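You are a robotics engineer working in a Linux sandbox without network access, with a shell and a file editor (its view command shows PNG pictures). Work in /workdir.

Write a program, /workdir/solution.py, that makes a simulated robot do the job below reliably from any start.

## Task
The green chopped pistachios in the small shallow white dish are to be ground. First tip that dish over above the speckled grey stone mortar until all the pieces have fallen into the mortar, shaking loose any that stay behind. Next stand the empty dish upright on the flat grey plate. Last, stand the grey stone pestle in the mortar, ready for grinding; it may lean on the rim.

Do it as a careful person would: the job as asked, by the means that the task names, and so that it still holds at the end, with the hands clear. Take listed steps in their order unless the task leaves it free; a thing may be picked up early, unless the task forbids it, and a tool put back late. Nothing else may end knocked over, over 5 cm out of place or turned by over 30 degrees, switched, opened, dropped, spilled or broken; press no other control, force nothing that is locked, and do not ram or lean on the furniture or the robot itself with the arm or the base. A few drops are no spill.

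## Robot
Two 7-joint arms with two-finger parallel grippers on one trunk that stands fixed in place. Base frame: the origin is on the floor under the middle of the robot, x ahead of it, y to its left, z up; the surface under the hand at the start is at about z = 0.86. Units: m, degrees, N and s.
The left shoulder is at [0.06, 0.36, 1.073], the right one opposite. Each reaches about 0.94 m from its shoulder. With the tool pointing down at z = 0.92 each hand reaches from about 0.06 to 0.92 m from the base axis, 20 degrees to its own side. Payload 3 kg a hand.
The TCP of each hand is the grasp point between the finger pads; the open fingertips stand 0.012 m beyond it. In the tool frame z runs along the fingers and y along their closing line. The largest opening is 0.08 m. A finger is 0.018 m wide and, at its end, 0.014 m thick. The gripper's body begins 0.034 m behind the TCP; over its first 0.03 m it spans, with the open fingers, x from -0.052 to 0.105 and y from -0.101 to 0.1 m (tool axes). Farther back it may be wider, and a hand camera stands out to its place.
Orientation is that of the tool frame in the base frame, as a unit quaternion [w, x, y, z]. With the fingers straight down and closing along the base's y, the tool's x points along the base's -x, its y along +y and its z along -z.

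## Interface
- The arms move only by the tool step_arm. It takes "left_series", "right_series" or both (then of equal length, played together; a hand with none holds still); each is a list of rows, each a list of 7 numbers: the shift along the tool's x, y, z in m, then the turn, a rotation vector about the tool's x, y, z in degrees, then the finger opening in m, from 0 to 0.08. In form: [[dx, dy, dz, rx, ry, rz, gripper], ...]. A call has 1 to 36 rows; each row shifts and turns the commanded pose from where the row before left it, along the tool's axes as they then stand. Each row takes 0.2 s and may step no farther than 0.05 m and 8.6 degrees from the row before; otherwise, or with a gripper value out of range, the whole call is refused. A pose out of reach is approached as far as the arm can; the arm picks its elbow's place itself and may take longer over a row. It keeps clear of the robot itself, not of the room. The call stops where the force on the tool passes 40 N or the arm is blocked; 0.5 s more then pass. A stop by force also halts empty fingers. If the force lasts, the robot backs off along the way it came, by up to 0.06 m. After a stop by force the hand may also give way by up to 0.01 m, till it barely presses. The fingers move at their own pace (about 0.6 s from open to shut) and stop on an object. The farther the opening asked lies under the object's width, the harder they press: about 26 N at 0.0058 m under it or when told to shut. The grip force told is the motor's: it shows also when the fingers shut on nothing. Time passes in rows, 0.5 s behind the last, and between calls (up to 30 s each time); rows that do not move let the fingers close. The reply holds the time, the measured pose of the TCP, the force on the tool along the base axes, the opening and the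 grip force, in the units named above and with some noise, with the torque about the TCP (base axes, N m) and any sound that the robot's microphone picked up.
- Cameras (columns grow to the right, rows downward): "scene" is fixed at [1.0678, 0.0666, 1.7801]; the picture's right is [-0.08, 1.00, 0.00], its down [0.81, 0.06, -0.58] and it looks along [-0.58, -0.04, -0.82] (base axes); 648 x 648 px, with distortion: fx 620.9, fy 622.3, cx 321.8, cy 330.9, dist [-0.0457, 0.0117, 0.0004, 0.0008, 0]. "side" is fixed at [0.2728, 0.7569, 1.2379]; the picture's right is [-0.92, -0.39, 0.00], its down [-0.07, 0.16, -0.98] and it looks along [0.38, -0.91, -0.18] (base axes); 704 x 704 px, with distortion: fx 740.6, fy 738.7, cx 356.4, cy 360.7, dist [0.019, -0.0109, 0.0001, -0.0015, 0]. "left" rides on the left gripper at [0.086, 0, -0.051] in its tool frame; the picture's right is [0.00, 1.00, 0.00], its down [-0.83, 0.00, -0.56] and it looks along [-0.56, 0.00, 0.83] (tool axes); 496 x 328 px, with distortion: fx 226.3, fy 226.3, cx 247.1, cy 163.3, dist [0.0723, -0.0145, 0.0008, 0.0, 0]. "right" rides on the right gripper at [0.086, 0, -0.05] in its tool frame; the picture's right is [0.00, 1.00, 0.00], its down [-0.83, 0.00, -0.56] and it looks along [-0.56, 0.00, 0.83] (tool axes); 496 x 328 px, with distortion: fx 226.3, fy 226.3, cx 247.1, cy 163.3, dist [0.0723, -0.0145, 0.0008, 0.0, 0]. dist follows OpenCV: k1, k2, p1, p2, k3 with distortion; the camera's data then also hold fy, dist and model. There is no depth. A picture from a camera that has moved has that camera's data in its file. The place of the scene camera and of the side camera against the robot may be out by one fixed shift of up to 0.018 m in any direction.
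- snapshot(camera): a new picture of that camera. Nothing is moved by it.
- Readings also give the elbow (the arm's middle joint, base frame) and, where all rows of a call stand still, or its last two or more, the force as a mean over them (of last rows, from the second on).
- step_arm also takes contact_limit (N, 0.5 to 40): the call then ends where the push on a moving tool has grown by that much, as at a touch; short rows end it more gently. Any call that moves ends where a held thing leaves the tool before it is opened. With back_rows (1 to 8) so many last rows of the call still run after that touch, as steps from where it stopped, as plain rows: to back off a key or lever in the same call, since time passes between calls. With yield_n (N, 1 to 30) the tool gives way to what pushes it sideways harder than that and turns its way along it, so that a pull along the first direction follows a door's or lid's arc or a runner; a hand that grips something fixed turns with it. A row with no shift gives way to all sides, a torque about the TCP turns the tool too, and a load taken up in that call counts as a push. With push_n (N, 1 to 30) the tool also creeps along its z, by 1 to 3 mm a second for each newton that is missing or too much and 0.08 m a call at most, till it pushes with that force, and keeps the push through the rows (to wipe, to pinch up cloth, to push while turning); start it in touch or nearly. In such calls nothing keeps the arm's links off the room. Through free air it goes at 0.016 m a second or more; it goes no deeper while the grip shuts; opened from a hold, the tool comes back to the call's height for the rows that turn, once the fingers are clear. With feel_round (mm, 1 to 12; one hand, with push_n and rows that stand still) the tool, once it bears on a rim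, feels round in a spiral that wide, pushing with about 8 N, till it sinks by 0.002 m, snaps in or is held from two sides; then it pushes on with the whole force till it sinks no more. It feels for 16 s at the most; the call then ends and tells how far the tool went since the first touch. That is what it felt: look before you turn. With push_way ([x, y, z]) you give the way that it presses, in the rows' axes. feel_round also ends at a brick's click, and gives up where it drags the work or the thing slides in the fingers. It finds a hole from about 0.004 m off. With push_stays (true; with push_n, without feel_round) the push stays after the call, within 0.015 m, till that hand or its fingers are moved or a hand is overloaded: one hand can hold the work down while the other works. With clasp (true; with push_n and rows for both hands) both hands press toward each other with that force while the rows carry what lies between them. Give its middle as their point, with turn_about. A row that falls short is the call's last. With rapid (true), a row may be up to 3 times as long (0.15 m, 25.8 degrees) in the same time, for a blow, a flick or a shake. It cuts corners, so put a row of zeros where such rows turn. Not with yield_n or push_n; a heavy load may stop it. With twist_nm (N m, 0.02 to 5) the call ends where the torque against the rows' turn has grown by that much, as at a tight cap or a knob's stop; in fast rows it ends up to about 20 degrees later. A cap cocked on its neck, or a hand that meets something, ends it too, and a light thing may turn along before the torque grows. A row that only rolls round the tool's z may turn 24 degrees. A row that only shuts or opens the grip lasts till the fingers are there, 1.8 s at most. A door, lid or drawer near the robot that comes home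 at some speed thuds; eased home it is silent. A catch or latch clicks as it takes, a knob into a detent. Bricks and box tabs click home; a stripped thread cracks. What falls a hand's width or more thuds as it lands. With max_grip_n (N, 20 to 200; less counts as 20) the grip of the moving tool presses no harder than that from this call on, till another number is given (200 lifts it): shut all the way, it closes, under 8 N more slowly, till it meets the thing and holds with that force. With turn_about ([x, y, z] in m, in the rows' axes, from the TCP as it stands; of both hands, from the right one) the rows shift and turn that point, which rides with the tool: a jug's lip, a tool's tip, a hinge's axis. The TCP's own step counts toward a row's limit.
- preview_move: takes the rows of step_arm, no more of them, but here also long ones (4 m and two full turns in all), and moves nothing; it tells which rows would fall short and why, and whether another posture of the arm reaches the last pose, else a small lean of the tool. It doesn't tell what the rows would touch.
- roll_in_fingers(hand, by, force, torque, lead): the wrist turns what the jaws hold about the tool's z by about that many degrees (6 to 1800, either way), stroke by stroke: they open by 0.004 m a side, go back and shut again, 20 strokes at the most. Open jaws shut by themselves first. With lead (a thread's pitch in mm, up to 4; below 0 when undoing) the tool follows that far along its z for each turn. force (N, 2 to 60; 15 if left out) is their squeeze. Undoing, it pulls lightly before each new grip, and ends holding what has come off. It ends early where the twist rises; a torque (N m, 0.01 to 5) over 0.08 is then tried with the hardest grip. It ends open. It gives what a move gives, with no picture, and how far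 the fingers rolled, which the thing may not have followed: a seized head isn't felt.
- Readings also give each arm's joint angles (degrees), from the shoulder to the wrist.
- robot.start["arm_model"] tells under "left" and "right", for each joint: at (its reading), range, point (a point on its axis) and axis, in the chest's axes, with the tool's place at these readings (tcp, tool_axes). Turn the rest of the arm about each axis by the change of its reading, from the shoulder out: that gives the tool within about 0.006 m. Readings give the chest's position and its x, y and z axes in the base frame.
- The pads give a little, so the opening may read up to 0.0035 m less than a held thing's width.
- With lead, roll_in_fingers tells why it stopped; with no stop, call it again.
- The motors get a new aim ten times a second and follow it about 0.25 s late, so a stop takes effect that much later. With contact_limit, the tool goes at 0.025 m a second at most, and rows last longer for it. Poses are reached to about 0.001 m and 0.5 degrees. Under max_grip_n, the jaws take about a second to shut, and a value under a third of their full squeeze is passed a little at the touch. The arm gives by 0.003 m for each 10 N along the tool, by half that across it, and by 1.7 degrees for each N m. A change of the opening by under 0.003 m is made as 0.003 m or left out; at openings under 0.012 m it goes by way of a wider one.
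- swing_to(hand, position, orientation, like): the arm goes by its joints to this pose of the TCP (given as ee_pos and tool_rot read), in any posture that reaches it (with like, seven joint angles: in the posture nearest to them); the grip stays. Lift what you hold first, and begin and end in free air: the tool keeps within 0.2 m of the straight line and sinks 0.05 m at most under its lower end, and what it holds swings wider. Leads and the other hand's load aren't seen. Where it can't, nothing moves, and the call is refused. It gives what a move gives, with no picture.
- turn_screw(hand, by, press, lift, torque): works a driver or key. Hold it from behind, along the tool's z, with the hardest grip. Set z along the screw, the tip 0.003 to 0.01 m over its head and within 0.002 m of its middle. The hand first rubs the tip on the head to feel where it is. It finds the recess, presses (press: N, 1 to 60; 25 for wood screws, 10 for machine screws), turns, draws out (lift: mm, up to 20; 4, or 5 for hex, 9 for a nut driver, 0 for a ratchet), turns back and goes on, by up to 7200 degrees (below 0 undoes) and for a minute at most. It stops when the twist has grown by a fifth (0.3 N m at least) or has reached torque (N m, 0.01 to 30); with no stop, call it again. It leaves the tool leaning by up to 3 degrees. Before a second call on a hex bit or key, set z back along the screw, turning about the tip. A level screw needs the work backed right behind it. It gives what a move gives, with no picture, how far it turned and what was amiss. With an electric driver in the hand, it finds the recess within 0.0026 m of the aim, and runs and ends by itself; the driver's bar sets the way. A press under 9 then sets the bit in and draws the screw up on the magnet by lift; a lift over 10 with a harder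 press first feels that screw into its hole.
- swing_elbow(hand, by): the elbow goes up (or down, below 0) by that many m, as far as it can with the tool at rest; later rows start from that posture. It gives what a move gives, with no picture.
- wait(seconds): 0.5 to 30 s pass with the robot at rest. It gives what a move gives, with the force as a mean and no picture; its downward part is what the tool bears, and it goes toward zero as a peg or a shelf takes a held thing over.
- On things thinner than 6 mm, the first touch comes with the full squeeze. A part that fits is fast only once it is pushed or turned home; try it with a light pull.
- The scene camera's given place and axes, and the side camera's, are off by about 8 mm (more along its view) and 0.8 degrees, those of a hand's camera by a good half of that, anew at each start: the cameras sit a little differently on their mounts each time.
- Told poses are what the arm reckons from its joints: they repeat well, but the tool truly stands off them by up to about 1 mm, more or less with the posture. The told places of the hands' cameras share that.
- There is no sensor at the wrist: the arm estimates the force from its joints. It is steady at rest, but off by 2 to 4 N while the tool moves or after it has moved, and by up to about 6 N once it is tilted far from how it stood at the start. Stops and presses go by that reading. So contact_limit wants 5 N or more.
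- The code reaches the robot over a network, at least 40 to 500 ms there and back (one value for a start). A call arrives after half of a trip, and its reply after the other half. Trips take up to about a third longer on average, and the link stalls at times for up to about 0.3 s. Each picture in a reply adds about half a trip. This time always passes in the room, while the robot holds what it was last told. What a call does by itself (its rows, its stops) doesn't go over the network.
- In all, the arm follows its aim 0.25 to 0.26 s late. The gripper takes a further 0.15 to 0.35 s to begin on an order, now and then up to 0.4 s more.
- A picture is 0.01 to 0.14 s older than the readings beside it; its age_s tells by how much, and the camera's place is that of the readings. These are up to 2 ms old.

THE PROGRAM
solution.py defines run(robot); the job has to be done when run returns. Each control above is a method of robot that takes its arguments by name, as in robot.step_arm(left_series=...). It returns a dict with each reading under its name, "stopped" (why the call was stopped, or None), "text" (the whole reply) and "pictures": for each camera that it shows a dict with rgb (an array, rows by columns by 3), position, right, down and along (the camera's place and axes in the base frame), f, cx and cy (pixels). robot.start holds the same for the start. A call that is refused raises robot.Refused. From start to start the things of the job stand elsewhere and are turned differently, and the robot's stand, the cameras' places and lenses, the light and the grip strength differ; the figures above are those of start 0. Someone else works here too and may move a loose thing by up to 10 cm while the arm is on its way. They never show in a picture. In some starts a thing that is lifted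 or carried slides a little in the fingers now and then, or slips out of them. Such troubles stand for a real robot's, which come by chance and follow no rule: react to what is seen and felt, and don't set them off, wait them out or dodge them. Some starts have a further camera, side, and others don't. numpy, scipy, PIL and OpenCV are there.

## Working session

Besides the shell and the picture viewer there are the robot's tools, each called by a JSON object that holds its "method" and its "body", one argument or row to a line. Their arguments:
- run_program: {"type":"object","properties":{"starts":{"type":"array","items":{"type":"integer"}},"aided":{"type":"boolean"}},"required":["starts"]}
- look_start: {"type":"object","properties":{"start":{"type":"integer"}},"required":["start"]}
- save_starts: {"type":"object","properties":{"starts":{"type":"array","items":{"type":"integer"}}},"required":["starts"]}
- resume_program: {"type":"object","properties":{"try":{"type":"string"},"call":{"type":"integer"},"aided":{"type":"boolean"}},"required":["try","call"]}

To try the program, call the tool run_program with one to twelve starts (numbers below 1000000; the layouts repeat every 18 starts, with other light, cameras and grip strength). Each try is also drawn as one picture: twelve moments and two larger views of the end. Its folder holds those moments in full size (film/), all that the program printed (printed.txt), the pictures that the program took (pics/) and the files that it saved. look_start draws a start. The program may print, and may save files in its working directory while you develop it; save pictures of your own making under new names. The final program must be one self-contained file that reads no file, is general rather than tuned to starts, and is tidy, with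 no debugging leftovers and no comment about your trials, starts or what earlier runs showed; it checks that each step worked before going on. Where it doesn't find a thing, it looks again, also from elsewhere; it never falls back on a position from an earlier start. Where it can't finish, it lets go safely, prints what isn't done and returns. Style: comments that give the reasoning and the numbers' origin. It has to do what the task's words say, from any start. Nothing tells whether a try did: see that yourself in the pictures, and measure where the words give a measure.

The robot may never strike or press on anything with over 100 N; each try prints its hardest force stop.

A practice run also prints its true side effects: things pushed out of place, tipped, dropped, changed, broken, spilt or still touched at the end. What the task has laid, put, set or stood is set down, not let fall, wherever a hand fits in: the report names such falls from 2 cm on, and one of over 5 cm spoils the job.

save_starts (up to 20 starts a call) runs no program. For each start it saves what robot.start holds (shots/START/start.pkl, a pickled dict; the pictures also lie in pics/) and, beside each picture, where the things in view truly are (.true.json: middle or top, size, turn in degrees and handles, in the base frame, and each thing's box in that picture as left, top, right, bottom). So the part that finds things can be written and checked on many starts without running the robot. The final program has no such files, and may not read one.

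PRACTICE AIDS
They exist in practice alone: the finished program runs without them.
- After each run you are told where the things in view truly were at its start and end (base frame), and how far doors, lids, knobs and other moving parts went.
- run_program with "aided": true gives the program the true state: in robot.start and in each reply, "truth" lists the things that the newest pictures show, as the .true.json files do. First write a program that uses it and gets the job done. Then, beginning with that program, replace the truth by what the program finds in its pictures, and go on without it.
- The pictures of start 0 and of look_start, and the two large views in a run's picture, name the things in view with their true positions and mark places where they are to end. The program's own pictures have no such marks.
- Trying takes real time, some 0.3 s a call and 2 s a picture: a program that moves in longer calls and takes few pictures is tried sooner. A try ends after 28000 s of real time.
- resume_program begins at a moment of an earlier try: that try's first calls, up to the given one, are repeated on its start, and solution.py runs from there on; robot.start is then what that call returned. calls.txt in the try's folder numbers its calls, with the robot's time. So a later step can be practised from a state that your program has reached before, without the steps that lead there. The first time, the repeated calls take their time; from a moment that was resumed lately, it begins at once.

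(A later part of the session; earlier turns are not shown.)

```bash
cd /workdir && ls && ls src dev && cat build.sh && wc -l src/* && cat src/a_head.py
```

```text
build.sh
crops.py
dev
pics
runs
shots
solution.py
src
start0
summ.py
dev:
aid.py
common.py
e1.py
e2.py
e3.py
e4.py
fake.py
feat.py
fing.py
lib0.py
lm.py
mont.py
prof.py
t1.py
t2.py
t3.py
tfind.py
tfind2.py
tpad.py
tv.py

src:
a_head.py
b_vision.py
c_arm.py
d_paths.py
e_job.py
#!/bin/bash
# build.sh final | log | truth
cd /workdir; cat src/*.py > solution.py
[ "$1" = log ] && sed 's/USE_TRUTH_FLAG/False/' dev/aid.py >> solution.py
[ "$1" = truth ] && sed 's/USE_TRUTH_FLAG/True/' dev/aid.py >> solution.py
python3 -c "import ast;ast.parse(open('solution.py').read())"; wc -l solution.py
  143 src/a_head.py
  293 src/b_vision.py
  179 src/c_arm.py
   99 src/d_paths.py
  437 src/e_job.py
 1151 total
"""Tip the pistachios into the mortar, stand the dish on the plate, stand the pestle in the mortar.

The things are found by fitting their known shapes to the pictures.  Every move is chosen among many
candidates by a model of the arm, and every step is checked by sight or touch before the next begins.
Lengths are in m, angles in degrees, places in the base frame unless said otherwise.
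"""
import itertools
from functools import cached_property
from typing import Callable, NamedTuple

import cv2
import numpy as np
from numpy.linalg import inv, norm
from scipy import ndimage
from scipy.spatial.distance import cdist
from scipy.spatial.transform import Rotation

# ---------------------------------------------------------------- the things, as measured in pictures

TABLE = 0.86                                    # height of the table top, from the robot's data
AREA = ((0.35, 1.10), (-0.62, 0.62))            # x and y range of the table top that the hands reach
DISH_R, DISH_H = 0.0413, 0.0295                 # crest of the dish's rim: radius, height over its foot
DISH_FOOT_R = 0.025
DISH_WALL = 16                                  # the upper wall leans outward by this much
MORTAR_R, MORTAR_H, MORTAR_BORE = 0.065, 0.090, 0.051
MORTAR_FLOOR = 0.024                            # inner floor over the table
MORTAR_RINGS = np.array([(0.0635, 0.087), (0.0625, 0.058), (0.0555, 0.036), (0.041, 0.002)])  # (radius, height)
PLATE_R, PLATE_H, PLATE_FLOOR = 0.099, 0.019, 0.009
# The pestle is 0.151 long.  As a chain of balls: (distance from the middle of its bulb, radius).
PESTLE_BALLS = np.array([(0.000, 0.0190), (0.009, 0.0193), (0.021, 0.0180), (0.033, 0.0160), (0.045, 0.0143),
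                         (0.057, 0.0135), (0.069, 0.0135), (0.081, 0.0138), (0.093, 0.0142), (0.105, 0.0146),
                         (0.118, 0.0143)])
BULB = 0.0195                                   # height of the bulb's middle over what it rests on
PESTLE_MIDDLE, PESTLE_BALANCE = 0.0565, 0.048   # from the bulb to half its length, and to where it balances
PESTLE_SLOPE = 2.4                              # a lying pestle's axis dips so much toward the thin end

PAD = (0.009, 0.0108, -0.0042, 0.0095)          # a dark finger pad: half width, z of its tip and back, thickness

X, Y, UP = np.eye(3)


# ---------------------------------------------------------------- geometry

def unit(v):
    return v / np.maximum(norm(v, axis=-1, keepdims=True), 1e-9)


def dot(a, b):
    return np.sum(a * b, axis=-1, keepdims=True)


def heading(angle):
    """Level unit vector(s) at this angle from the base's x."""
    a = np.radians(angle)
    return np.stack([np.cos(a), np.sin(a), np.zeros_like(a)], -1)


def bearing(v):
    return np.degrees(np.arctan2(v[..., 1], v[..., 0]))


def turn(axis, angle):
    """Rotation matrix (or matrices) about an axis, by Rodrigues' formula."""
    cross = np.cross(np.eye(3), unit(np.asarray(axis, float))[..., None, :])
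    angle = np.radians(angle)[..., None, None]
    return np.eye(3) + np.sin(angle) * cross + (1 - np.cos(angle)) * (cross @ cross)


def angle_between(a, b):
    return np.degrees(np.arccos(np.clip(dot(unit(a), unit(b))[..., 0], -1, 1)))


def on_table(xy, height=0.0):
    xy = np.asarray(xy, float)[..., :2]
    return np.concatenate([xy, np.full(xy.shape[:-1] + (1,), TABLE + height)], -1)


def apart(a, b):
    """Level distance."""
    return norm(np.asarray(a)[..., :2] - np.asarray(b)[..., :2], axis=-1)


def lattice(*axes):
    return np.stack(np.meshgrid(*axes, indexing='ij'), -1).reshape(-1, len(axes))


def ramp(x, zero, one):
    return np.clip((x - zero) / (one - zero), 0, 1)



def pose(rotation=np.eye(3), position=(0.0, 0.0, 0.0)):
    """4 x 4 transform(s); the arguments broadcast."""
    matrix = np.zeros(np.broadcast_shapes(np.shape(rotation)[:-2], np.shape(position)[:-1]) + (4, 4))
    matrix[..., :3, :3], matrix[..., :3, 3], matrix[..., 3, 3] = rotation, position, 1
    return matrix


def shift(position):
    return pose(position=position)


def spin(axis, angle):
    return pose(turn(axis, angle))


def carried(transform, points):
    """Points (n x 3) as moved by the transform(s)."""
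    return points @ np.swapaxes(transform[..., :3, :3], -1, -2) + transform[..., None, :3, 3]


def rotation_vector(matrix):
    return Rotation.from_matrix(matrix[..., :3, :3]).as_rotvec(degrees=True)


def between(start, end, fractions):
    """Poses on the straight way from one pose to another."""
    fractions = np.asarray(fractions)[:, None]
    turned = Rotation.from_rotvec(fractions * rotation_vector(inv(start) @ end), degrees=True).as_matrix()
    return pose(start[:3, :3] @ turned, start[:3, 3] + fractions * (end - start)[:3, 3])


def twist(matrix):
    """The part of a rotation that is about the z axis."""
    return np.degrees(np.arctan2(matrix[..., 1, 0] - matrix[..., 0, 1], matrix[..., 0, 0] + matrix[..., 1, 1]))


def combine(*choices):
    """All products that take one transform from each choice."""
    products = np.eye(4)[None]
    for choice in choices:
        products = (products[:, None] @ np.reshape(choice, (-1, 4, 4))).reshape(-1, 4, 4)
    return products


# Each thing has a frame.  Mortar and plate: at the middle of the foot.  Dish: at the middle of the rim, with x
# away from the grip.  Pestle: in the bulb, with x along the shaft.  At rest they lie so over their spot:
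RESTING = {'mortar': pose(), 'plate': pose(), 'dish': shift(UP * DISH_H),
           'pestle': shift([-PESTLE_MIDDLE, 0, BULB]) @ spin(Y, PESTLE_SLOPE)}
# Upright cylinders that enclose them: (x, y, z of the top, radius).
COLUMNS = {'mortar': np.array([(0, 0, MORTAR_H, MORTAR_R)]), 'plate': np.array([(0, 0, PLATE_H, PLATE_R)]),
           'dish': np.array([(0, 0, 0, DISH_R + 0.001)]), 'pestle': PESTLE_BALLS @ [(1, 0, 0, 0), (0, 0, 1, 1)]}
DEPTHS = {'mortar': MORTAR_H, 'plate': PLATE_H, 'dish': DISH_H, 'pestle': 2 * BULB}
```

```bash
cd /workdir && cat src/b_vision.py
```

```text
# ---------------------------------------------------------------- pictures

def blur(image, sigma):
    return cv2.GaussianBlur(image, (0, 0), sigma)


class View:
    """A picture with its camera, and the maps that the shape fits sample.

    Brightness and colour are taken as logarithms, so that differences are ratios and hold in any light.
    """

    def __init__(self, picture, shift=0.0):
        self.eye = np.array(picture['position'], float) + shift
        self.axes = np.array([picture['right'], picture['down'], picture['along']], float)
        self.focal = np.array([picture['f'], picture.get('fy', picture['f'])])
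        self.centre = np.array([picture['cx'], picture['cy']])
        self.dist = picture.get('dist', np.zeros(5))
        self.rgb = picture['rgb'].astype(np.float32)
        self.clear = np.ones(self.rgb.shape[:2], np.uint8)

    def project(self, points):
        """Pixels (column, row) of points; those behind or far beside the camera land outside the picture."""
        local = (points - self.eye) @ self.axes.T
        x, y = np.moveaxis(local[..., :2] / np.maximum(local[..., 2:], 1e-4), -1, 0)
        k1, k2, p1, p2, k3 = self.dist
        r2 = np.minimum(x * x + y * y, 2.5)       # the lens polynomial holds only about as far as the corners
        gain = 1 + r2 * (k1 + r2 * (k2 + r2 * k3))
        bent = np.stack([x * gain + 2 * p1 * x * y + p2 * (r2 + 2 * np.minimum(x * x, r2)),
                         y * gain + 2 * p2 * x * y + p1 * (r2 + 2 * np.minimum(y * y, r2))], -1)
        bent[(x * x + y * y > 2.5) | (local[..., 2] < 0.01)] = -9
        return bent * self.focal + self.centre

    def sample(self, points, *maps):
        """For each point: whether it is in clear view, and the value of each map there."""
        where = np.moveaxis(self.project(points), -1, 0)[::-1]
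        seen = ndimage.map_coordinates(self.clear, where, order=0) > 0
        return [seen] + [ndimage.map_coordinates(m, where, order=1) for m in maps]

    def hide(self, corners):
        """Leave out what the convex body with these corners covers."""
        pixels = self.project(corners)
        pixels = pixels[np.abs(pixels - self.centre).max(1) < 8 * self.focal[0]]
        if len(pixels) > 2:
            cv2.fillConvexPoly(self.clear, cv2.convexHull(np.round(pixels).astype(np.int32)), 0)

    def hide_balls(self, centres, radii):
        for outline in circle(self, centres, unit(centres - self.eye), radii[:, None, None] * 1.1, 12)[0]:
            self.hide(outline)

    def pixel(self, points):
        """Size of a pixel at these points."""
        return norm(points - self.eye, axis=-1, keepdims=True) / self.focal[0]

    @cached_property
    def raw(self):
        return np.log(self.rgb.mean(2) + 20)       # the offset keeps the grain of dark parts small

    @cached_property
    def light(self):
        return blur(self.raw, 0.8)

    @cached_property
    def even(self):
        """Brightness with the speckle evened out and the edges kept."""
        return blur(cv2.medianBlur(self.raw, 5), 0.6)

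    @cached_property
    def tint(self):
        """log(green/red) and log(green/blue), against the picture's bright, pale parts (marble, robot)."""
        red, green, blue = np.moveaxis(np.log(blur(self.rgb, 1.0) + 12), -1, 0)
        tint = np.stack([green - red, green - blue])
        pale = (self.light > np.percentile(self.light, 70)) & (np.abs(tint).max(0) < 0.3)
        return tint - (np.median(tint[:, pale], axis=1)[:, None, None] if pale.any() else 0)

    @cached_property
    def grey(self):
        return ramp(np.abs(self.tint).max(0), 0.24, 0.14)

    @cached_property
    def green(self):
        """Pistachio colour: yellowish green, unlike both the pure green ramekin and the yellow foods."""
        over_red, over_blue = self.tint
        return ramp(over_blue, 0.15, 0.3) * ramp(over_red, 0.0, 0.06) * ramp(over_red / np.maximum(over_blue, 0.1), 0.8, 0.55)

    @cached_property
    def stone(self):
        """Grey speckle: brightness that changes in every direction, which an edge or a shadow does not."""
        gx, gy = cv2.Sobel(self.light, -1, 1, 0) / 8, cv2.Sobel(self.light, -1, 0, 1) / 8
        xx, yy, xy = blur(gx * gx, 2), blur(gy * gy, 2), blur(gx * gy, 2)
        weakest = np.sqrt(np.maximum((xx + yy) / 2 - np.hypot((xx - yy) / 2, xy), 0))
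        return ramp(weakest, 0.005, 0.013) * self.grey

    @cached_property
    def plain(self):
        """Grey or white surface without edges; the median passes over the marble's thin veins."""
        detail = cv2.medianBlur(np.abs(self.light - blur(self.raw, 2.5)), 5)
        return ramp(detail, 0.022, 0.010) * self.grey


def share(values, seen):
    """Mean over the points in view; a shape that is mostly hidden counts for less."""
    return np.sum(values * seen, -1) / np.maximum(seen.sum(-1), 0.85 * seen.shape[-1])


def climb(score, guess, step, rounds):
    """Maximise score(candidates, coarseness) on ever finer lattices; coarseness halves from 1."""
    guess, step = np.array(guess, float), np.array(step, float)
    offsets = lattice(*[range(-2, 3) if len(guess) <= 3 else range(-1, 2)] * len(guess))
    offsets = offsets[np.argsort(np.abs(offsets).sum(1), kind='stable')]      # a tie stays put
    for coarse in 0.5 ** np.arange(rounds):
        for _ in range(4):
            candidates = guess + offsets * step * coarse
            values = score(candidates, coarse)
            guess = candidates[values.argmax()]
            if np.abs(offsets[values.argmax()]).max() < np.abs(offsets).max():
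                break
    return guess, values.max()


def search(score, candidates, step, rounds, tries=3, spacing=0.04):
    """Climb from the best few candidates that lie apart; gives the best fit and its score."""
    values = np.concatenate([score(part, 1.0) for part in np.array_split(candidates, len(candidates) // 2000 + 1)])
    fits = []
    for _ in range(tries):
        best = candidates[values.argmax()]
        fits.append(climb(score, best, step, rounds))
        values[apart(candidates, best) < spacing] = -np.inf
    return max(fits, key=lambda fit: fit[1])


def places(step, near=None, within=0.0):
    """Lattice of (x, y) over the whole table, or round a place."""
    if near is None:
        return lattice(*[np.arange(low, high, step) for low, high in AREA])
    span = np.arange(-within, within + step / 2, step)
    return np.asarray(near)[:2] + lattice(span, span)


def across(view, points, normals, width, *maps):
    """Each map's values a width (at least 1.3 pixels) inside and outside an outline."""
    reach = normals * np.maximum(width, 1.3 * view.pixel(points))
    inner, outer = view.sample(points - reach, *maps), view.sample(points + reach, *maps)
    return [inner[0] & outer[0]] + inner[1:] + outer[1:]


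def circle(view, centres, axes, radius, count):
    """Points of circles, with their outward normals as the camera sees them."""
    first = unit(np.cross(axes, [0.6, 0.8, 0.01]))[..., None, :]
    second = np.cross(axes[..., None, :], first)
    angle = np.linspace(0, 2 * np.pi, count, endpoint=False)[:, None]
    spokes = np.cos(angle) * first + np.sin(angle) * second
    points = centres[:, None] + radius * spokes
    normals = unit(np.cross(points - view.eye, np.cross(axes[..., None, :], spokes)))
    return points, normals * np.sign(dot(normals, spokes))


def stone_score(view, points, normals, core, width):
    """How well speckled stone fills an outline.

    The speckle tells the stone from its shadow but is smeared by some pixels; the edge then places it.
    """
    pixel = view.pixel(points)
    seen, inner, outer = across(view, points, normals, width, view.even)
    edge = share(np.tanh((outer - inner) / 0.3), seen)
    seen, stone, light = view.sample(np.concatenate([core, points - normals * (width + 2 * pixel)], 1), view.stone, view.even)
    filled = share(stone, seen)
    shade = np.sum(light * seen, 1, keepdims=True) / np.maximum(seen.sum(1, keepdims=True), 1)
    seen, stone, light, grey = view.sample(points + normals * (width + 5 * pixel), view.stone, view.even, view.grey)
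    free = share((1 - stone) * (0.4 + 0.6 * grey * ramp(light - shade, 0.0, 0.2)), seen)
    return (0.4 + 0.6 * edge) * (0.15 + 0.85 * filled) * free


def mortar_score(view, xy, width):
    foot = on_table(xy)[:, None]
    sight = unit(foot + UP * 0.06 - view.eye)
    side = unit(np.cross(sight, UP) + 1e-6)
    angle = np.linspace(0.05, 2 * np.pi + 0.05, 36, endpoint=False)[:, None]
    normals = np.cos(angle) * side + np.sin(angle) * np.cross(side, sight)
    for _ in range(2):
        # The outline in each direction is the ring that reaches out farthest; the second pass adds perspective.
        level = normals * [1, 1, 0]
        ring = MORTAR_RINGS[np.argmax(norm(level, axis=-1, keepdims=True) * MORTAR_RINGS[:, 0]
                                      + normals[..., 2:] * MORTAR_RINGS[:, 1], -1)]
        points = foot + unit(level) * ring[..., :1] + UP * ring[..., 1:]
        ray = unit(points - view.eye)
        normals = unit(normals - ray * dot(normals, ray))
    middle = points.mean(1, keepdims=True)
    core = np.concatenate([middle + (points[:, ::3] - middle) * 0.7, middle + (points[:, 1::6] - middle) * 0.3], 1)
    return stone_score(view, points, normals, core, width)


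def pestle_score(view, tips, axes, width):
    """tips: the thick ends; axes: unit vectors toward the thin ends."""
    balls = tips[:, None] + axes[:, None] * PESTLE_BALLS[:, :1]
    side = unit(np.cross(axes[:, None], balls - view.eye))
    lengthwise = unit(np.cross(balls - view.eye, side))
    angle = np.radians([-55, -20, 20, 55])[:, None]
    thick_cap = np.sin(angle) * side[:, :1] - np.cos(angle) * lengthwise[:, :1]
    thin_cap = np.sin(angle) * side[:, -1:] + np.cos(angle) * lengthwise[:, -1:]
    normals = np.concatenate([side, -side, thick_cap, thin_cap], 1)
    count = len(PESTLE_BALLS)
    ball = list(range(count)) * 2 + [0] * 4 + [count - 1] * 4
    return stone_score(view, balls[:, ball] + normals * PESTLE_BALLS[ball, 1:], normals, balls, width)


def lying_pestle(pose):
    """Thick tip and axis of a pestle that lies at (x, y of its middle, bearing of its thin end)."""
    axis = unit(heading(pose[..., 2]) + UP * PESTLE_SLOPE)
    return on_table(pose, 0.0205) - heading(pose[..., 2]) * PESTLE_LEN / 2, axis


def rim_score(view, centres, axes, width):
    """The dish's rim shows as a line that is brighter than both the shaded inner wall and what lies outside."""
    points, normals = circle(view, centres, axes, DISH_R, 48)
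    seen, inner, outer = across(view, points, normals, width + 0.001 + view.pixel(points), view.light)
    _, crest, grey = view.sample(points, view.light, view.grey)
    line = np.clip((crest - inner) / 0.06, -1, 1) + np.clip((crest - outer) / 0.06, -0.5, 1)
    return share(line / 2 * grey, seen)


def plate_score(view, xy, width):
    """A plain grey disc with a sharp edge, darker than the marble beyond its shadow."""
    centres = on_table(xy, PLATE_H)
    points, normals = circle(view, centres, UP, PLATE_R, 36)
    seen, inner, outer = across(view, points, normals, width, view.light)
    edge = share(np.minimum(np.abs(outer - inner) / 0.1, 1), seen)
    spokes = points - centres[:, None]
    seen_in, plain, inner = view.sample(centres[:, None] + spokes * np.resize([0.85, 0.6, 0.3], 36)[:, None], view.plain, view.light)
    seen_out, grey, outer = view.sample(points + normals * 0.018, view.grey, view.light)
    darker = share(ramp(outer - inner, 0.0, 0.15) * grey, seen_in & seen_out)
    return edge * darker * share(plain, seen_in)


def find_mortar(view, near=None):
    return search(lambda xy, coarse: mortar_score(view, xy, 0.008 * coarse), places(0.016, near, 0.128), (0.008, 0.008), 5)


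def find_plate(view, near=None):
    return search(lambda xy, coarse: plate_score(view, xy, 0.009 * coarse), places(0.012, near, 0.132), (0.008, 0.008), 5)


def find_pestle(view, near=None):
    def score(pose, coarse):
        return pestle_score(view, *lying_pestle(pose), 0.005 * coarse)

    spots = places(0.008, near, 0.128)
    seen, stone = view.sample(on_table(spots, 0.017), view.stone)
    spots = spots[seen & (stone > 0.4)]
    if not len(spots):
        return None, 0.0
    angles = np.arange(0.0, 180, 12)
    poses = np.column_stack([np.repeat(spots, len(angles), 0), np.tile(angles, len(spots))])
    pose, value = search(score, poses, (0.004, 0.004, 5), 4)
    return max((pose, value), climb(score, pose + [0, 0, 180], (0.004, 0.004, 5), 4), key=lambda fit: fit[1])


def find_pistachios(view, near=None):
    """Middle of a patch of pistachio colour as wide as the dish's floor, with nothing coloured round it."""
    def score(xy, _):
        seen, green = view.sample(on_table(xy, 0.011)[:, None] + heading(np.arange(0.0, 3300, 137.5))
                                  * np.linspace(0.004, 0.026, 24)[:, None], view.green)
        seen_round, grey = view.sample(on_table(xy, DISH_H)[:, None] + heading(np.arange(0.0, 360, 20)) * 0.046, view.grey)
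        return share(green, seen) * share(grey, seen_round)

    return search(score, places(0.01, near, 0.13), (0.005, 0.005), 3)


def find_dish(view, near, within, base=0.0):
    """The upright dish by its rim; base is the height of what it stands on."""
    return search(lambda xy, coarse: rim_score(view, on_table(xy, base + DISH_H), UP, 0.002 * coarse),
                  places(0.002, near, within), (0.001, 0.001), 3, spacing=0.006)


def camera_shift(view, tool, opening):
    """How far a hand's camera sits off its told place, in tool axes, from where it sees the dark finger pads.

    The pads are 0.1 m from the lens, so they show a shift well, and the camera's small turn hardly matters.
    """
    x, tip, back, thick = PAD
    edges = [((x, 0.003, tip), (x, thick - 0.001, tip), (1, 0, 1)), ((-x, 0.003, back), (-x, thick - 0.001, back), (-1, 0, -1)),
             ((x, thick, tip), (x, thick, back), (0, 1, 0)), ((x, thick, back), (-x, thick, back), (0, 1, 0))]
    points = np.concatenate([np.linspace(a, b, 9)[1:-1] for a, b, _ in edges]) + [0, opening / 2, 0]
    normals = np.repeat([unit(np.array(n, float)) for _, _, n in edges], 7, 0)
    points = carried(tool, np.concatenate([points, points * [1, -1, 1]]))
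    normals = np.concatenate([normals, normals * [1, -1, 1]]) @ tool[:3, :3].T

    def score(shifts, coarse):
        seen, inner, outer = across(view, points - (shifts @ tool[:3, :3].T)[:, None], normals, 0.002 * coarse, view.light)
        return share(np.tanh((outer - inner) / 0.5), seen)

    return search(score, lattice(*[np.arange(-0.012, 0.0121, 0.002)] * 3), (0.001,) * 3, 4, spacing=0.004)[0]
```

```bash
cd /workdir && cat src/c_arm.py src/d_paths.py
```

```text
# ---------------------------------------------------------------- the arms

# The hand as balls (x, y, z, radius) in the tool frame, from the gripper's data and the arm's looks.
FINGER = np.array([(0, 0.007, 0.003, 0.010), (0, 0.009, -0.010, 0.011), (0, 0.018, -0.026, 0.012)])
FINGERS = 2 * len(FINGER)
HAND = np.array([(0, y, -0.066, 0.033) for y in (-0.072, -0.036, 0, 0.036, 0.072)]
                + [(0, -0.086, -0.050, 0.017), (0, 0.086, -0.050, 0.017), (-0.034, 0, -0.054, 0.024),
                   (0.090, 0, -0.059, 0.026), (0.050, 0, -0.080, 0.016),                      # camera and its stalk
                   (0, 0, -0.130, 0.070), (0, 0, -0.190, 0.055), (0, 0, -0.250, 0.052)])      # wrist
# The forearm: (share of the way from wrist to elbow, offset toward the robot's middle, radius).
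FOREARM = np.array([(0, -0.005, 0.055), (0, 0.075, 0.058), (0.22, 0.080, 0.045), (0.45, 0.045, 0.065),
                    (0.70, 0, 0.070), (1, 0, 0.100)])

CAMERA = np.array([0.086, 0, -0.051])
DOWN = pose(np.diag([-1.0, 1.0, -1.0]))         # the tool pointing straight down
OPEN = 0.08
BRISK, STEADY, GENTLE = (0.04, 8), (0.02, 6), (0.006, 3)      # paces: m and degrees a row of 0.2 s
TOUCH = 7                                       # N; the force reading is off by up to 4 N while the arm moves


class Trouble(Exception):
    """A step did not go as planned.  It is tried again from what can then be seen."""


class OutOfReach(Trouble):
    """No arm can get there as things stand."""


class Failure(Exception):
    """The job cannot be finished."""


class Arm:
    """One arm: a model of it to plan with, and its moves."""

    def __init__(self, robot, side):
        self.robot, self.side = robot, side
        model = robot.start['arm_model'][side]
        chest = pose(np.transpose(robot.start['chest axes']), robot.start['chest position'])
        self.axes = unit(model['axis'] @ chest[:3, :3].T)
        self.points = carried(chest, np.array(model['point']))
        self.tool = chest @ pose(Rotation.from_matrix(np.transpose(model['tool_axes'])).as_matrix(), model['tcp'])
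        self.zero = np.array(model['at'])
        self.low, self.high = np.array(model['range']).T
        # The arm is stretched where joint 4 reads 26, and the wrist loses a freedom where joint 6 reads 0.
        self.low[[3, 5]] = 27, 6
        self.shoulder = self.points[0]
        self.inward = -np.sign(self.shoulder[1])
        self.note(robot.start)
        self.aim = self.pose                    # rows count from the commanded pose, not the measured one
        self.opening = min(self.width, OPEN)
        self.rest = self.pose
        self.aside = shift(self.shoulder + [0.32, -0.12 * self.inward, 0.15]) @ DOWN
        self.camera_shift = np.zeros(3)

    def note(self, reply):
        quaternion = np.roll(reply[self.side + '_tool_rot'], -1)
        self.pose = pose(Rotation.from_quat(quaternion).as_matrix(), reply[self.side + '_ee_pos'])
        self.joints = np.array(reply[self.side + '_joint angles'])
        self.width = reply[self.side + '_width']

    def links(self, joints):
        """How each link has moved since the start, for joint angles (..., 7)."""
        rotations = turn(self.axes, joints - self.zero)
        steps = pose(rotations, self.points - (rotations @ self.points[..., None])[..., 0])
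        return np.stack(list(itertools.accumulate(np.moveaxis(steps, -3, 0), np.matmul)), -3)

    def solve(self, goals, joints, rounds):
        """Joint angles for tool poses by damped least squares, and how far each misses (0.2 m count as 1 rad).

        Joint 3 stays, and so the elbow stays up; the real arm, which may also swing its elbow, can do no less.
        """
        for _ in range(rounds):
            links = self.links(joints)
            tool = links[:, -1] @ self.tool
            miss = np.hstack([(goals - tool)[:, :3, 3], 0.2 * np.radians(rotation_vector(goals @ inv(tool)))])
            axes = (links[..., :3, :3] @ self.axes[..., None])[..., 0]
            levers = tool[:, None, :3, 3] - carried(links, self.points[:, None])[..., 0, :]
            effect = np.concatenate([np.cross(axes, levers), 0.2 * axes], -1)
            effect[:, 2] = 0
            step = np.degrees(effect @ np.linalg.solve(np.swapaxes(effect, 1, 2) @ effect + 1e-4 * np.eye(6), miss[..., None]))[..., 0]
            joints = joints + step / np.maximum(np.abs(step).max(1, keepdims=True) / 25, 1)
            joints[:, :6] = np.clip(joints[:, :6], self.low[:6], self.high[:6])
        return joints, norm(miss, axis=1)

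    def postures(self, paths, joints=None):
        """Joint angles along tool paths (n x k poses), and a cost for each that grows near the joints' limits."""
        if joints is None:
            joints = np.tile(self.zero * [1, 1, 0, 1, 0, 1, 1], (len(paths), 1))
            seed = self.links(joints[:1])[0, -1] @ self.tool
            joints[:, 6] += twist(inv(seed) @ paths[:, 0]) * np.sign(self.axes[6] @ self.tool[:3, 2])
            joints, _ = self.solve(paths[:, 0], joints, 10)
            middle = (self.low[6] + self.high[6]) / 2
            joints[:, 6] = (joints[:, 6] - middle + 180) % 360 - 180 + middle
        else:
            joints = np.tile(joints, (len(paths), 1))
        postures, costs = [], np.zeros(len(paths))
        for goals in np.swapaxes(paths, 0, 1):
            joints, miss = self.solve(goals, joints, 7)
            margin = np.minimum(joints - self.low, self.high - joints).min(1)
            costs = np.maximum(costs, np.where((miss > 0.001) | (margin < 0), np.inf, np.exp(-margin.clip(0) / 15)))
            postures.append(joints)
        return np.stack(postures, 1), costs

    def balls(self, joints, opening):
        """The hand and forearm as centres (..., m, 3) and radii (m); the fingers come first."""
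        finger = FINGER + [0, opening / 2, 0, 0]
        hand = np.concatenate([finger, finger * [1, -1, 1, 1], HAND])
        links = self.links(joints)
        elbow = carried(links[..., 3, :, :], self.points[3:4])
        wrist = carried(links[..., 4, :, :], self.points[5:6])
        inward = links[..., 4, None, :3, :3] @ self.axes[5] * self.inward
        forearm = wrist + FOREARM[:, :1] * (elbow - wrist) + FOREARM[:, 1:2] * inward
        return (np.concatenate([carried(links[..., 6, :, :] @ self.tool, hand[:, :3]), forearm], -2),
                np.concatenate([hand[:, 3], FOREARM[:, 2]]))

    def body(self):
        """The balls as the arm now stands; the measured pose takes the model's error out."""
        centres, radii = self.balls(self.joints, self.width)
        return carried(self.pose @ inv(self.links(self.joints)[-1] @ self.tool), centres), radii

    def raised(self, place, height):
        """A pose brought up to a height.  It also comes nearer, for at full stretch the hand cannot rise otherwise."""
        return shift((UP + unit((self.shoulder - place[:3, 3]) * [1, 1, 0]) / 2) * max(height - place[2, 3], 0)) @ place

    def ways_to(self, goal, height):
        """Two ways to a pose at no less than a height, which turn about the vertical in either sense."""
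        start, end = self.raised(self.aim, height), self.raised(goal, height)
        fractions = np.linspace(0, 1, 10)
        short = twist(end @ inv(start))
        ways = []
        for angle in (short, short - np.copysign(360, short)):
            way = between(start, pose(turn(UP, -angle) @ end[:3, :3], end[:3, 3]), fractions)
            way[:, :3, :3] = turn(UP, angle * fractions) @ way[:, :3, :3]
            ways.append(way)
        return np.array(ways)

    def rows(self, poses):
        steps = inv(np.concatenate([[self.aim], poses[:-1]])) @ poses
        return {self.side + '_series': np.column_stack([steps[:, :3, 3], rotation_vector(steps), np.full(len(steps), self.opening)]).tolist()}

    def reaches(self, poses):
        """The robot's own word on a path."""
        try:
            return 'fall short' not in self.robot.preview_move(**self.rows(poses))['text']
        except self.robot.Refused:
            return False

    def play(self, poses, **options):
        """One row for each pose; gives the reason if the call was stopped."""
        reply = self.robot.step_arm(**self.rows(poses), **options)
        self.note(reply)
        short = norm((self.pose - poses[-1])[:3, 3]) > 0.006 or norm(rotation_vector(inv(self.pose) @ poses[-1])) > 4
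        self.aim = self.pose if reply['stopped'] or short else poses[-1]
        return reply['stopped'] or ('it fell short' if short else None)

    def move(self, keys, pace, **options):
        """Go through key poses in straight lines; gives the reason if the arm was stopped."""
        poses = []
        for start, end in itertools.pairwise([self.aim, *np.reshape(keys, (-1, 4, 4))]):
            rows = max(norm((end - start)[:3, 3]) / pace[0], norm(rotation_vector(inv(start) @ end)) / pace[1])
            count = int(np.ceil(rows - 1e-3))
            poses += list(between(start, end, np.arange(1, count + 1) / count)) if count else []
        for first in range(0, len(poses), 36):
            stopped = self.play(np.array(poses[first:first + 36]), **options)
            if stopped:
                return stopped
        return None

    def go(self, keys, pace, **options):
        stopped = self.move(keys, pace, **options)
        if stopped:
            raise Trouble(f'the {self.side} arm stopped: {stopped}')

    def grip(self, opening):
        self.opening = opening
        self.play(self.aim[None])


# ---------------------------------------------------------------- grips and paths

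# A path is a row of key poses of the held thing (or of the empty tool) in the frame of the thing it leads to.
# The functions give many paths that are all the same to the task, but not to the arm.
YAWS = spin(UP, np.arange(0.0, 360, 15))[:, None]
# Level moves that a lying pestle may be given.
SLIDES = shift(heading(np.arange(0.0, 360, 30)) * np.array([0.07, 0.12])[:, None, None]).reshape(-1, 4, 4)

# Tipping: (angle, the lip's place ahead of the mortar's middle, its height over the rim).  The lip stays as low
# as the foot of the dish, and later the palm, allow, and a little short because the pieces fall forward.
TIPPING = np.array([(0, 0.030, 0.065), (25, 0.015, 0.045), (50, 0.0, 0.032), (70, -0.008, 0.025), (90, -0.010, 0.025),
                    (105, -0.010, 0.040), (118, -0.008, 0.054), (128, -0.005, 0.070)])
LAST_LOOK = 3                                   # index of the last angle at which no piece moves yet
PESTLE_LEAN = 32                                # by the mortar's shape, the shaft meets the rim at 36 degrees


def back(distance):
    """A step back along the fingers."""
    return shift(UP * -distance)


def reaching(grip):
    """Tool poses over the thing, just short of it, and on it."""
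    return [grip @ back(0.135), grip @ back(0.04), grip]


def liftings(grip):
    return YAWS @ np.array([*reaching(grip), shift(UP * 0.03) @ grip, grip @ back(0.135)])


def raisings(grip):
    """The fingers lift the thin end of the pestle in an arc about the bulb, which bears most of the weight meanwhile."""
    arc = pose(grip[:3, :3], turn(Y, [-20, -40, -60, -80]) @ grip[:3, 3])
    return np.array([[*reaching(grip), *arc, shift(UP * 0.20) @ grip]])


def slidings(grip):
    """The pestle is eased off the table by 3 mm and drawn along."""
    eased = shift(UP * 0.003) @ grip
    slides = spin(Y, -PESTLE_SLOPE) @ SLIDES @ spin(Y, PESTLE_SLOPE)
    return np.array([[*reaching(grip), eased, *between(eased, slide @ eased, [0.5, 1]), slide @ grip] for slide in slides])


def hanging(grip):
    """The grip once the pestle has swung in it, which friction ends about 15 degrees short of plumb."""
    return pose(turn(Y, 75) @ grip[:3, :3], grip[:3, 3])


class Hold(NamedTuple):
    """A way to take a thing."""
    name: str
    grips: np.ndarray                           # tool poses in the thing's frame; the first is the ideal
    paths: Callable                             # from a grip to the tool paths that take the thing with it
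    opening: float                              # on the way in and out
    widths: tuple                               # what a good grip reads; the pads give by up to 0.003


# The dish is wider than the jaws open, so they pinch its wall, leaning as the wall does, and only just deep
# enough for the pads to bear: the inner finger then stays over the pieces.  A sideways lean adds reach.
BY_RIM = Hold('dish', combine(shift([-DISH_R, 0, 0.0015]), spin(Y, -DISH_WALL), spin(UP, [90, -90]), DOWN, spin(Y, [0, -18, 18])),
              liftings, 0.018, (0.0012, 0.0055))
# The pinch holds only about 0.05 N m, so the pestle swings in it as in a hinge.  Taken near its thin end (no
# more of which may stick out than fits under the palm), it hangs bulb down by itself.
BY_THIN_END = Hold('pestle', combine(shift([(0.100, 0, 0.003), (0.092, 0, 0.003)]), spin(Y, [0, 8, -8, 16, -15, 24]),
                                     spin(UP, [180, 0]), DOWN), raisings, 0.056, (0.021, 0.033))
# If the thin end is too far off, or too near the mortar for the palm, the pestle is first moved by another part.
BY_ANY_PART = Hold('pestle', combine(shift([(PESTLE_BALANCE, 0, 0.003), (0.005, 0, 0.002)]), spin(UP, [0, 25, -25]),
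                                     spin(Y, [0, 12, -12]), spin(X, [0, 12, -12]), spin(UP, [180, 0]), DOWN),
                   slidings, 0.066, (0.021, 0.042))


def pourings():
    """The lip opposite the grip goes down: no finger is in the way, and the weight does not twist the pinch."""
    angle, ahead, height = TIPPING.T
    return YAWS @ shift(np.outer(ahead, X) + np.outer(MORTAR_H + height, UP)) @ spin(Y, angle) @ shift(X * -DISH_R)


def settings(height=0.0, short=0.0):
    """The dish comes from the side of the grip down on a surface at this height, so much short of the middle."""
    return YAWS @ shift([(-short - 0.03, 0, height + 0.12), (-short, 0, height + 0.025), (-short, 0, height)]) @ RESTING['dish']


def platings():
    """The plate's floor is flat to 0.055 m from its middle, so the foot may stand 0.02 m off it to spare reach."""
    return np.concatenate([settings(PLATE_FLOOR), settings(PLATE_FLOOR, 0.02)])


def standings(hang):
    """The bulb goes straight down to the floor as the pestle hangs (so far off plumb), then it leans on the rim."""
    heights = np.array([MORTAR_H + 0.03, MORTAR_FLOOR + 0.03, MORTAR_FLOOR, MORTAR_FLOOR]) + BULB
    return YAWS @ shift(np.outer(heights, UP)) @ spin(Y, np.array([hang, hang, hang, PESTLE_LEAN]) - 90)


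def lookouts(distances, slants):
    """Tool poses from which the camera sees the origin, at 28 degrees from the fingers and so clear of them."""
    return combine(YAWS[::2], spin(Y, slants), shift(np.outer(distances, UP)), spin(Y, -28), spin(UP, 180), DOWN,
                   shift(-CAMERA))[:, None]
```

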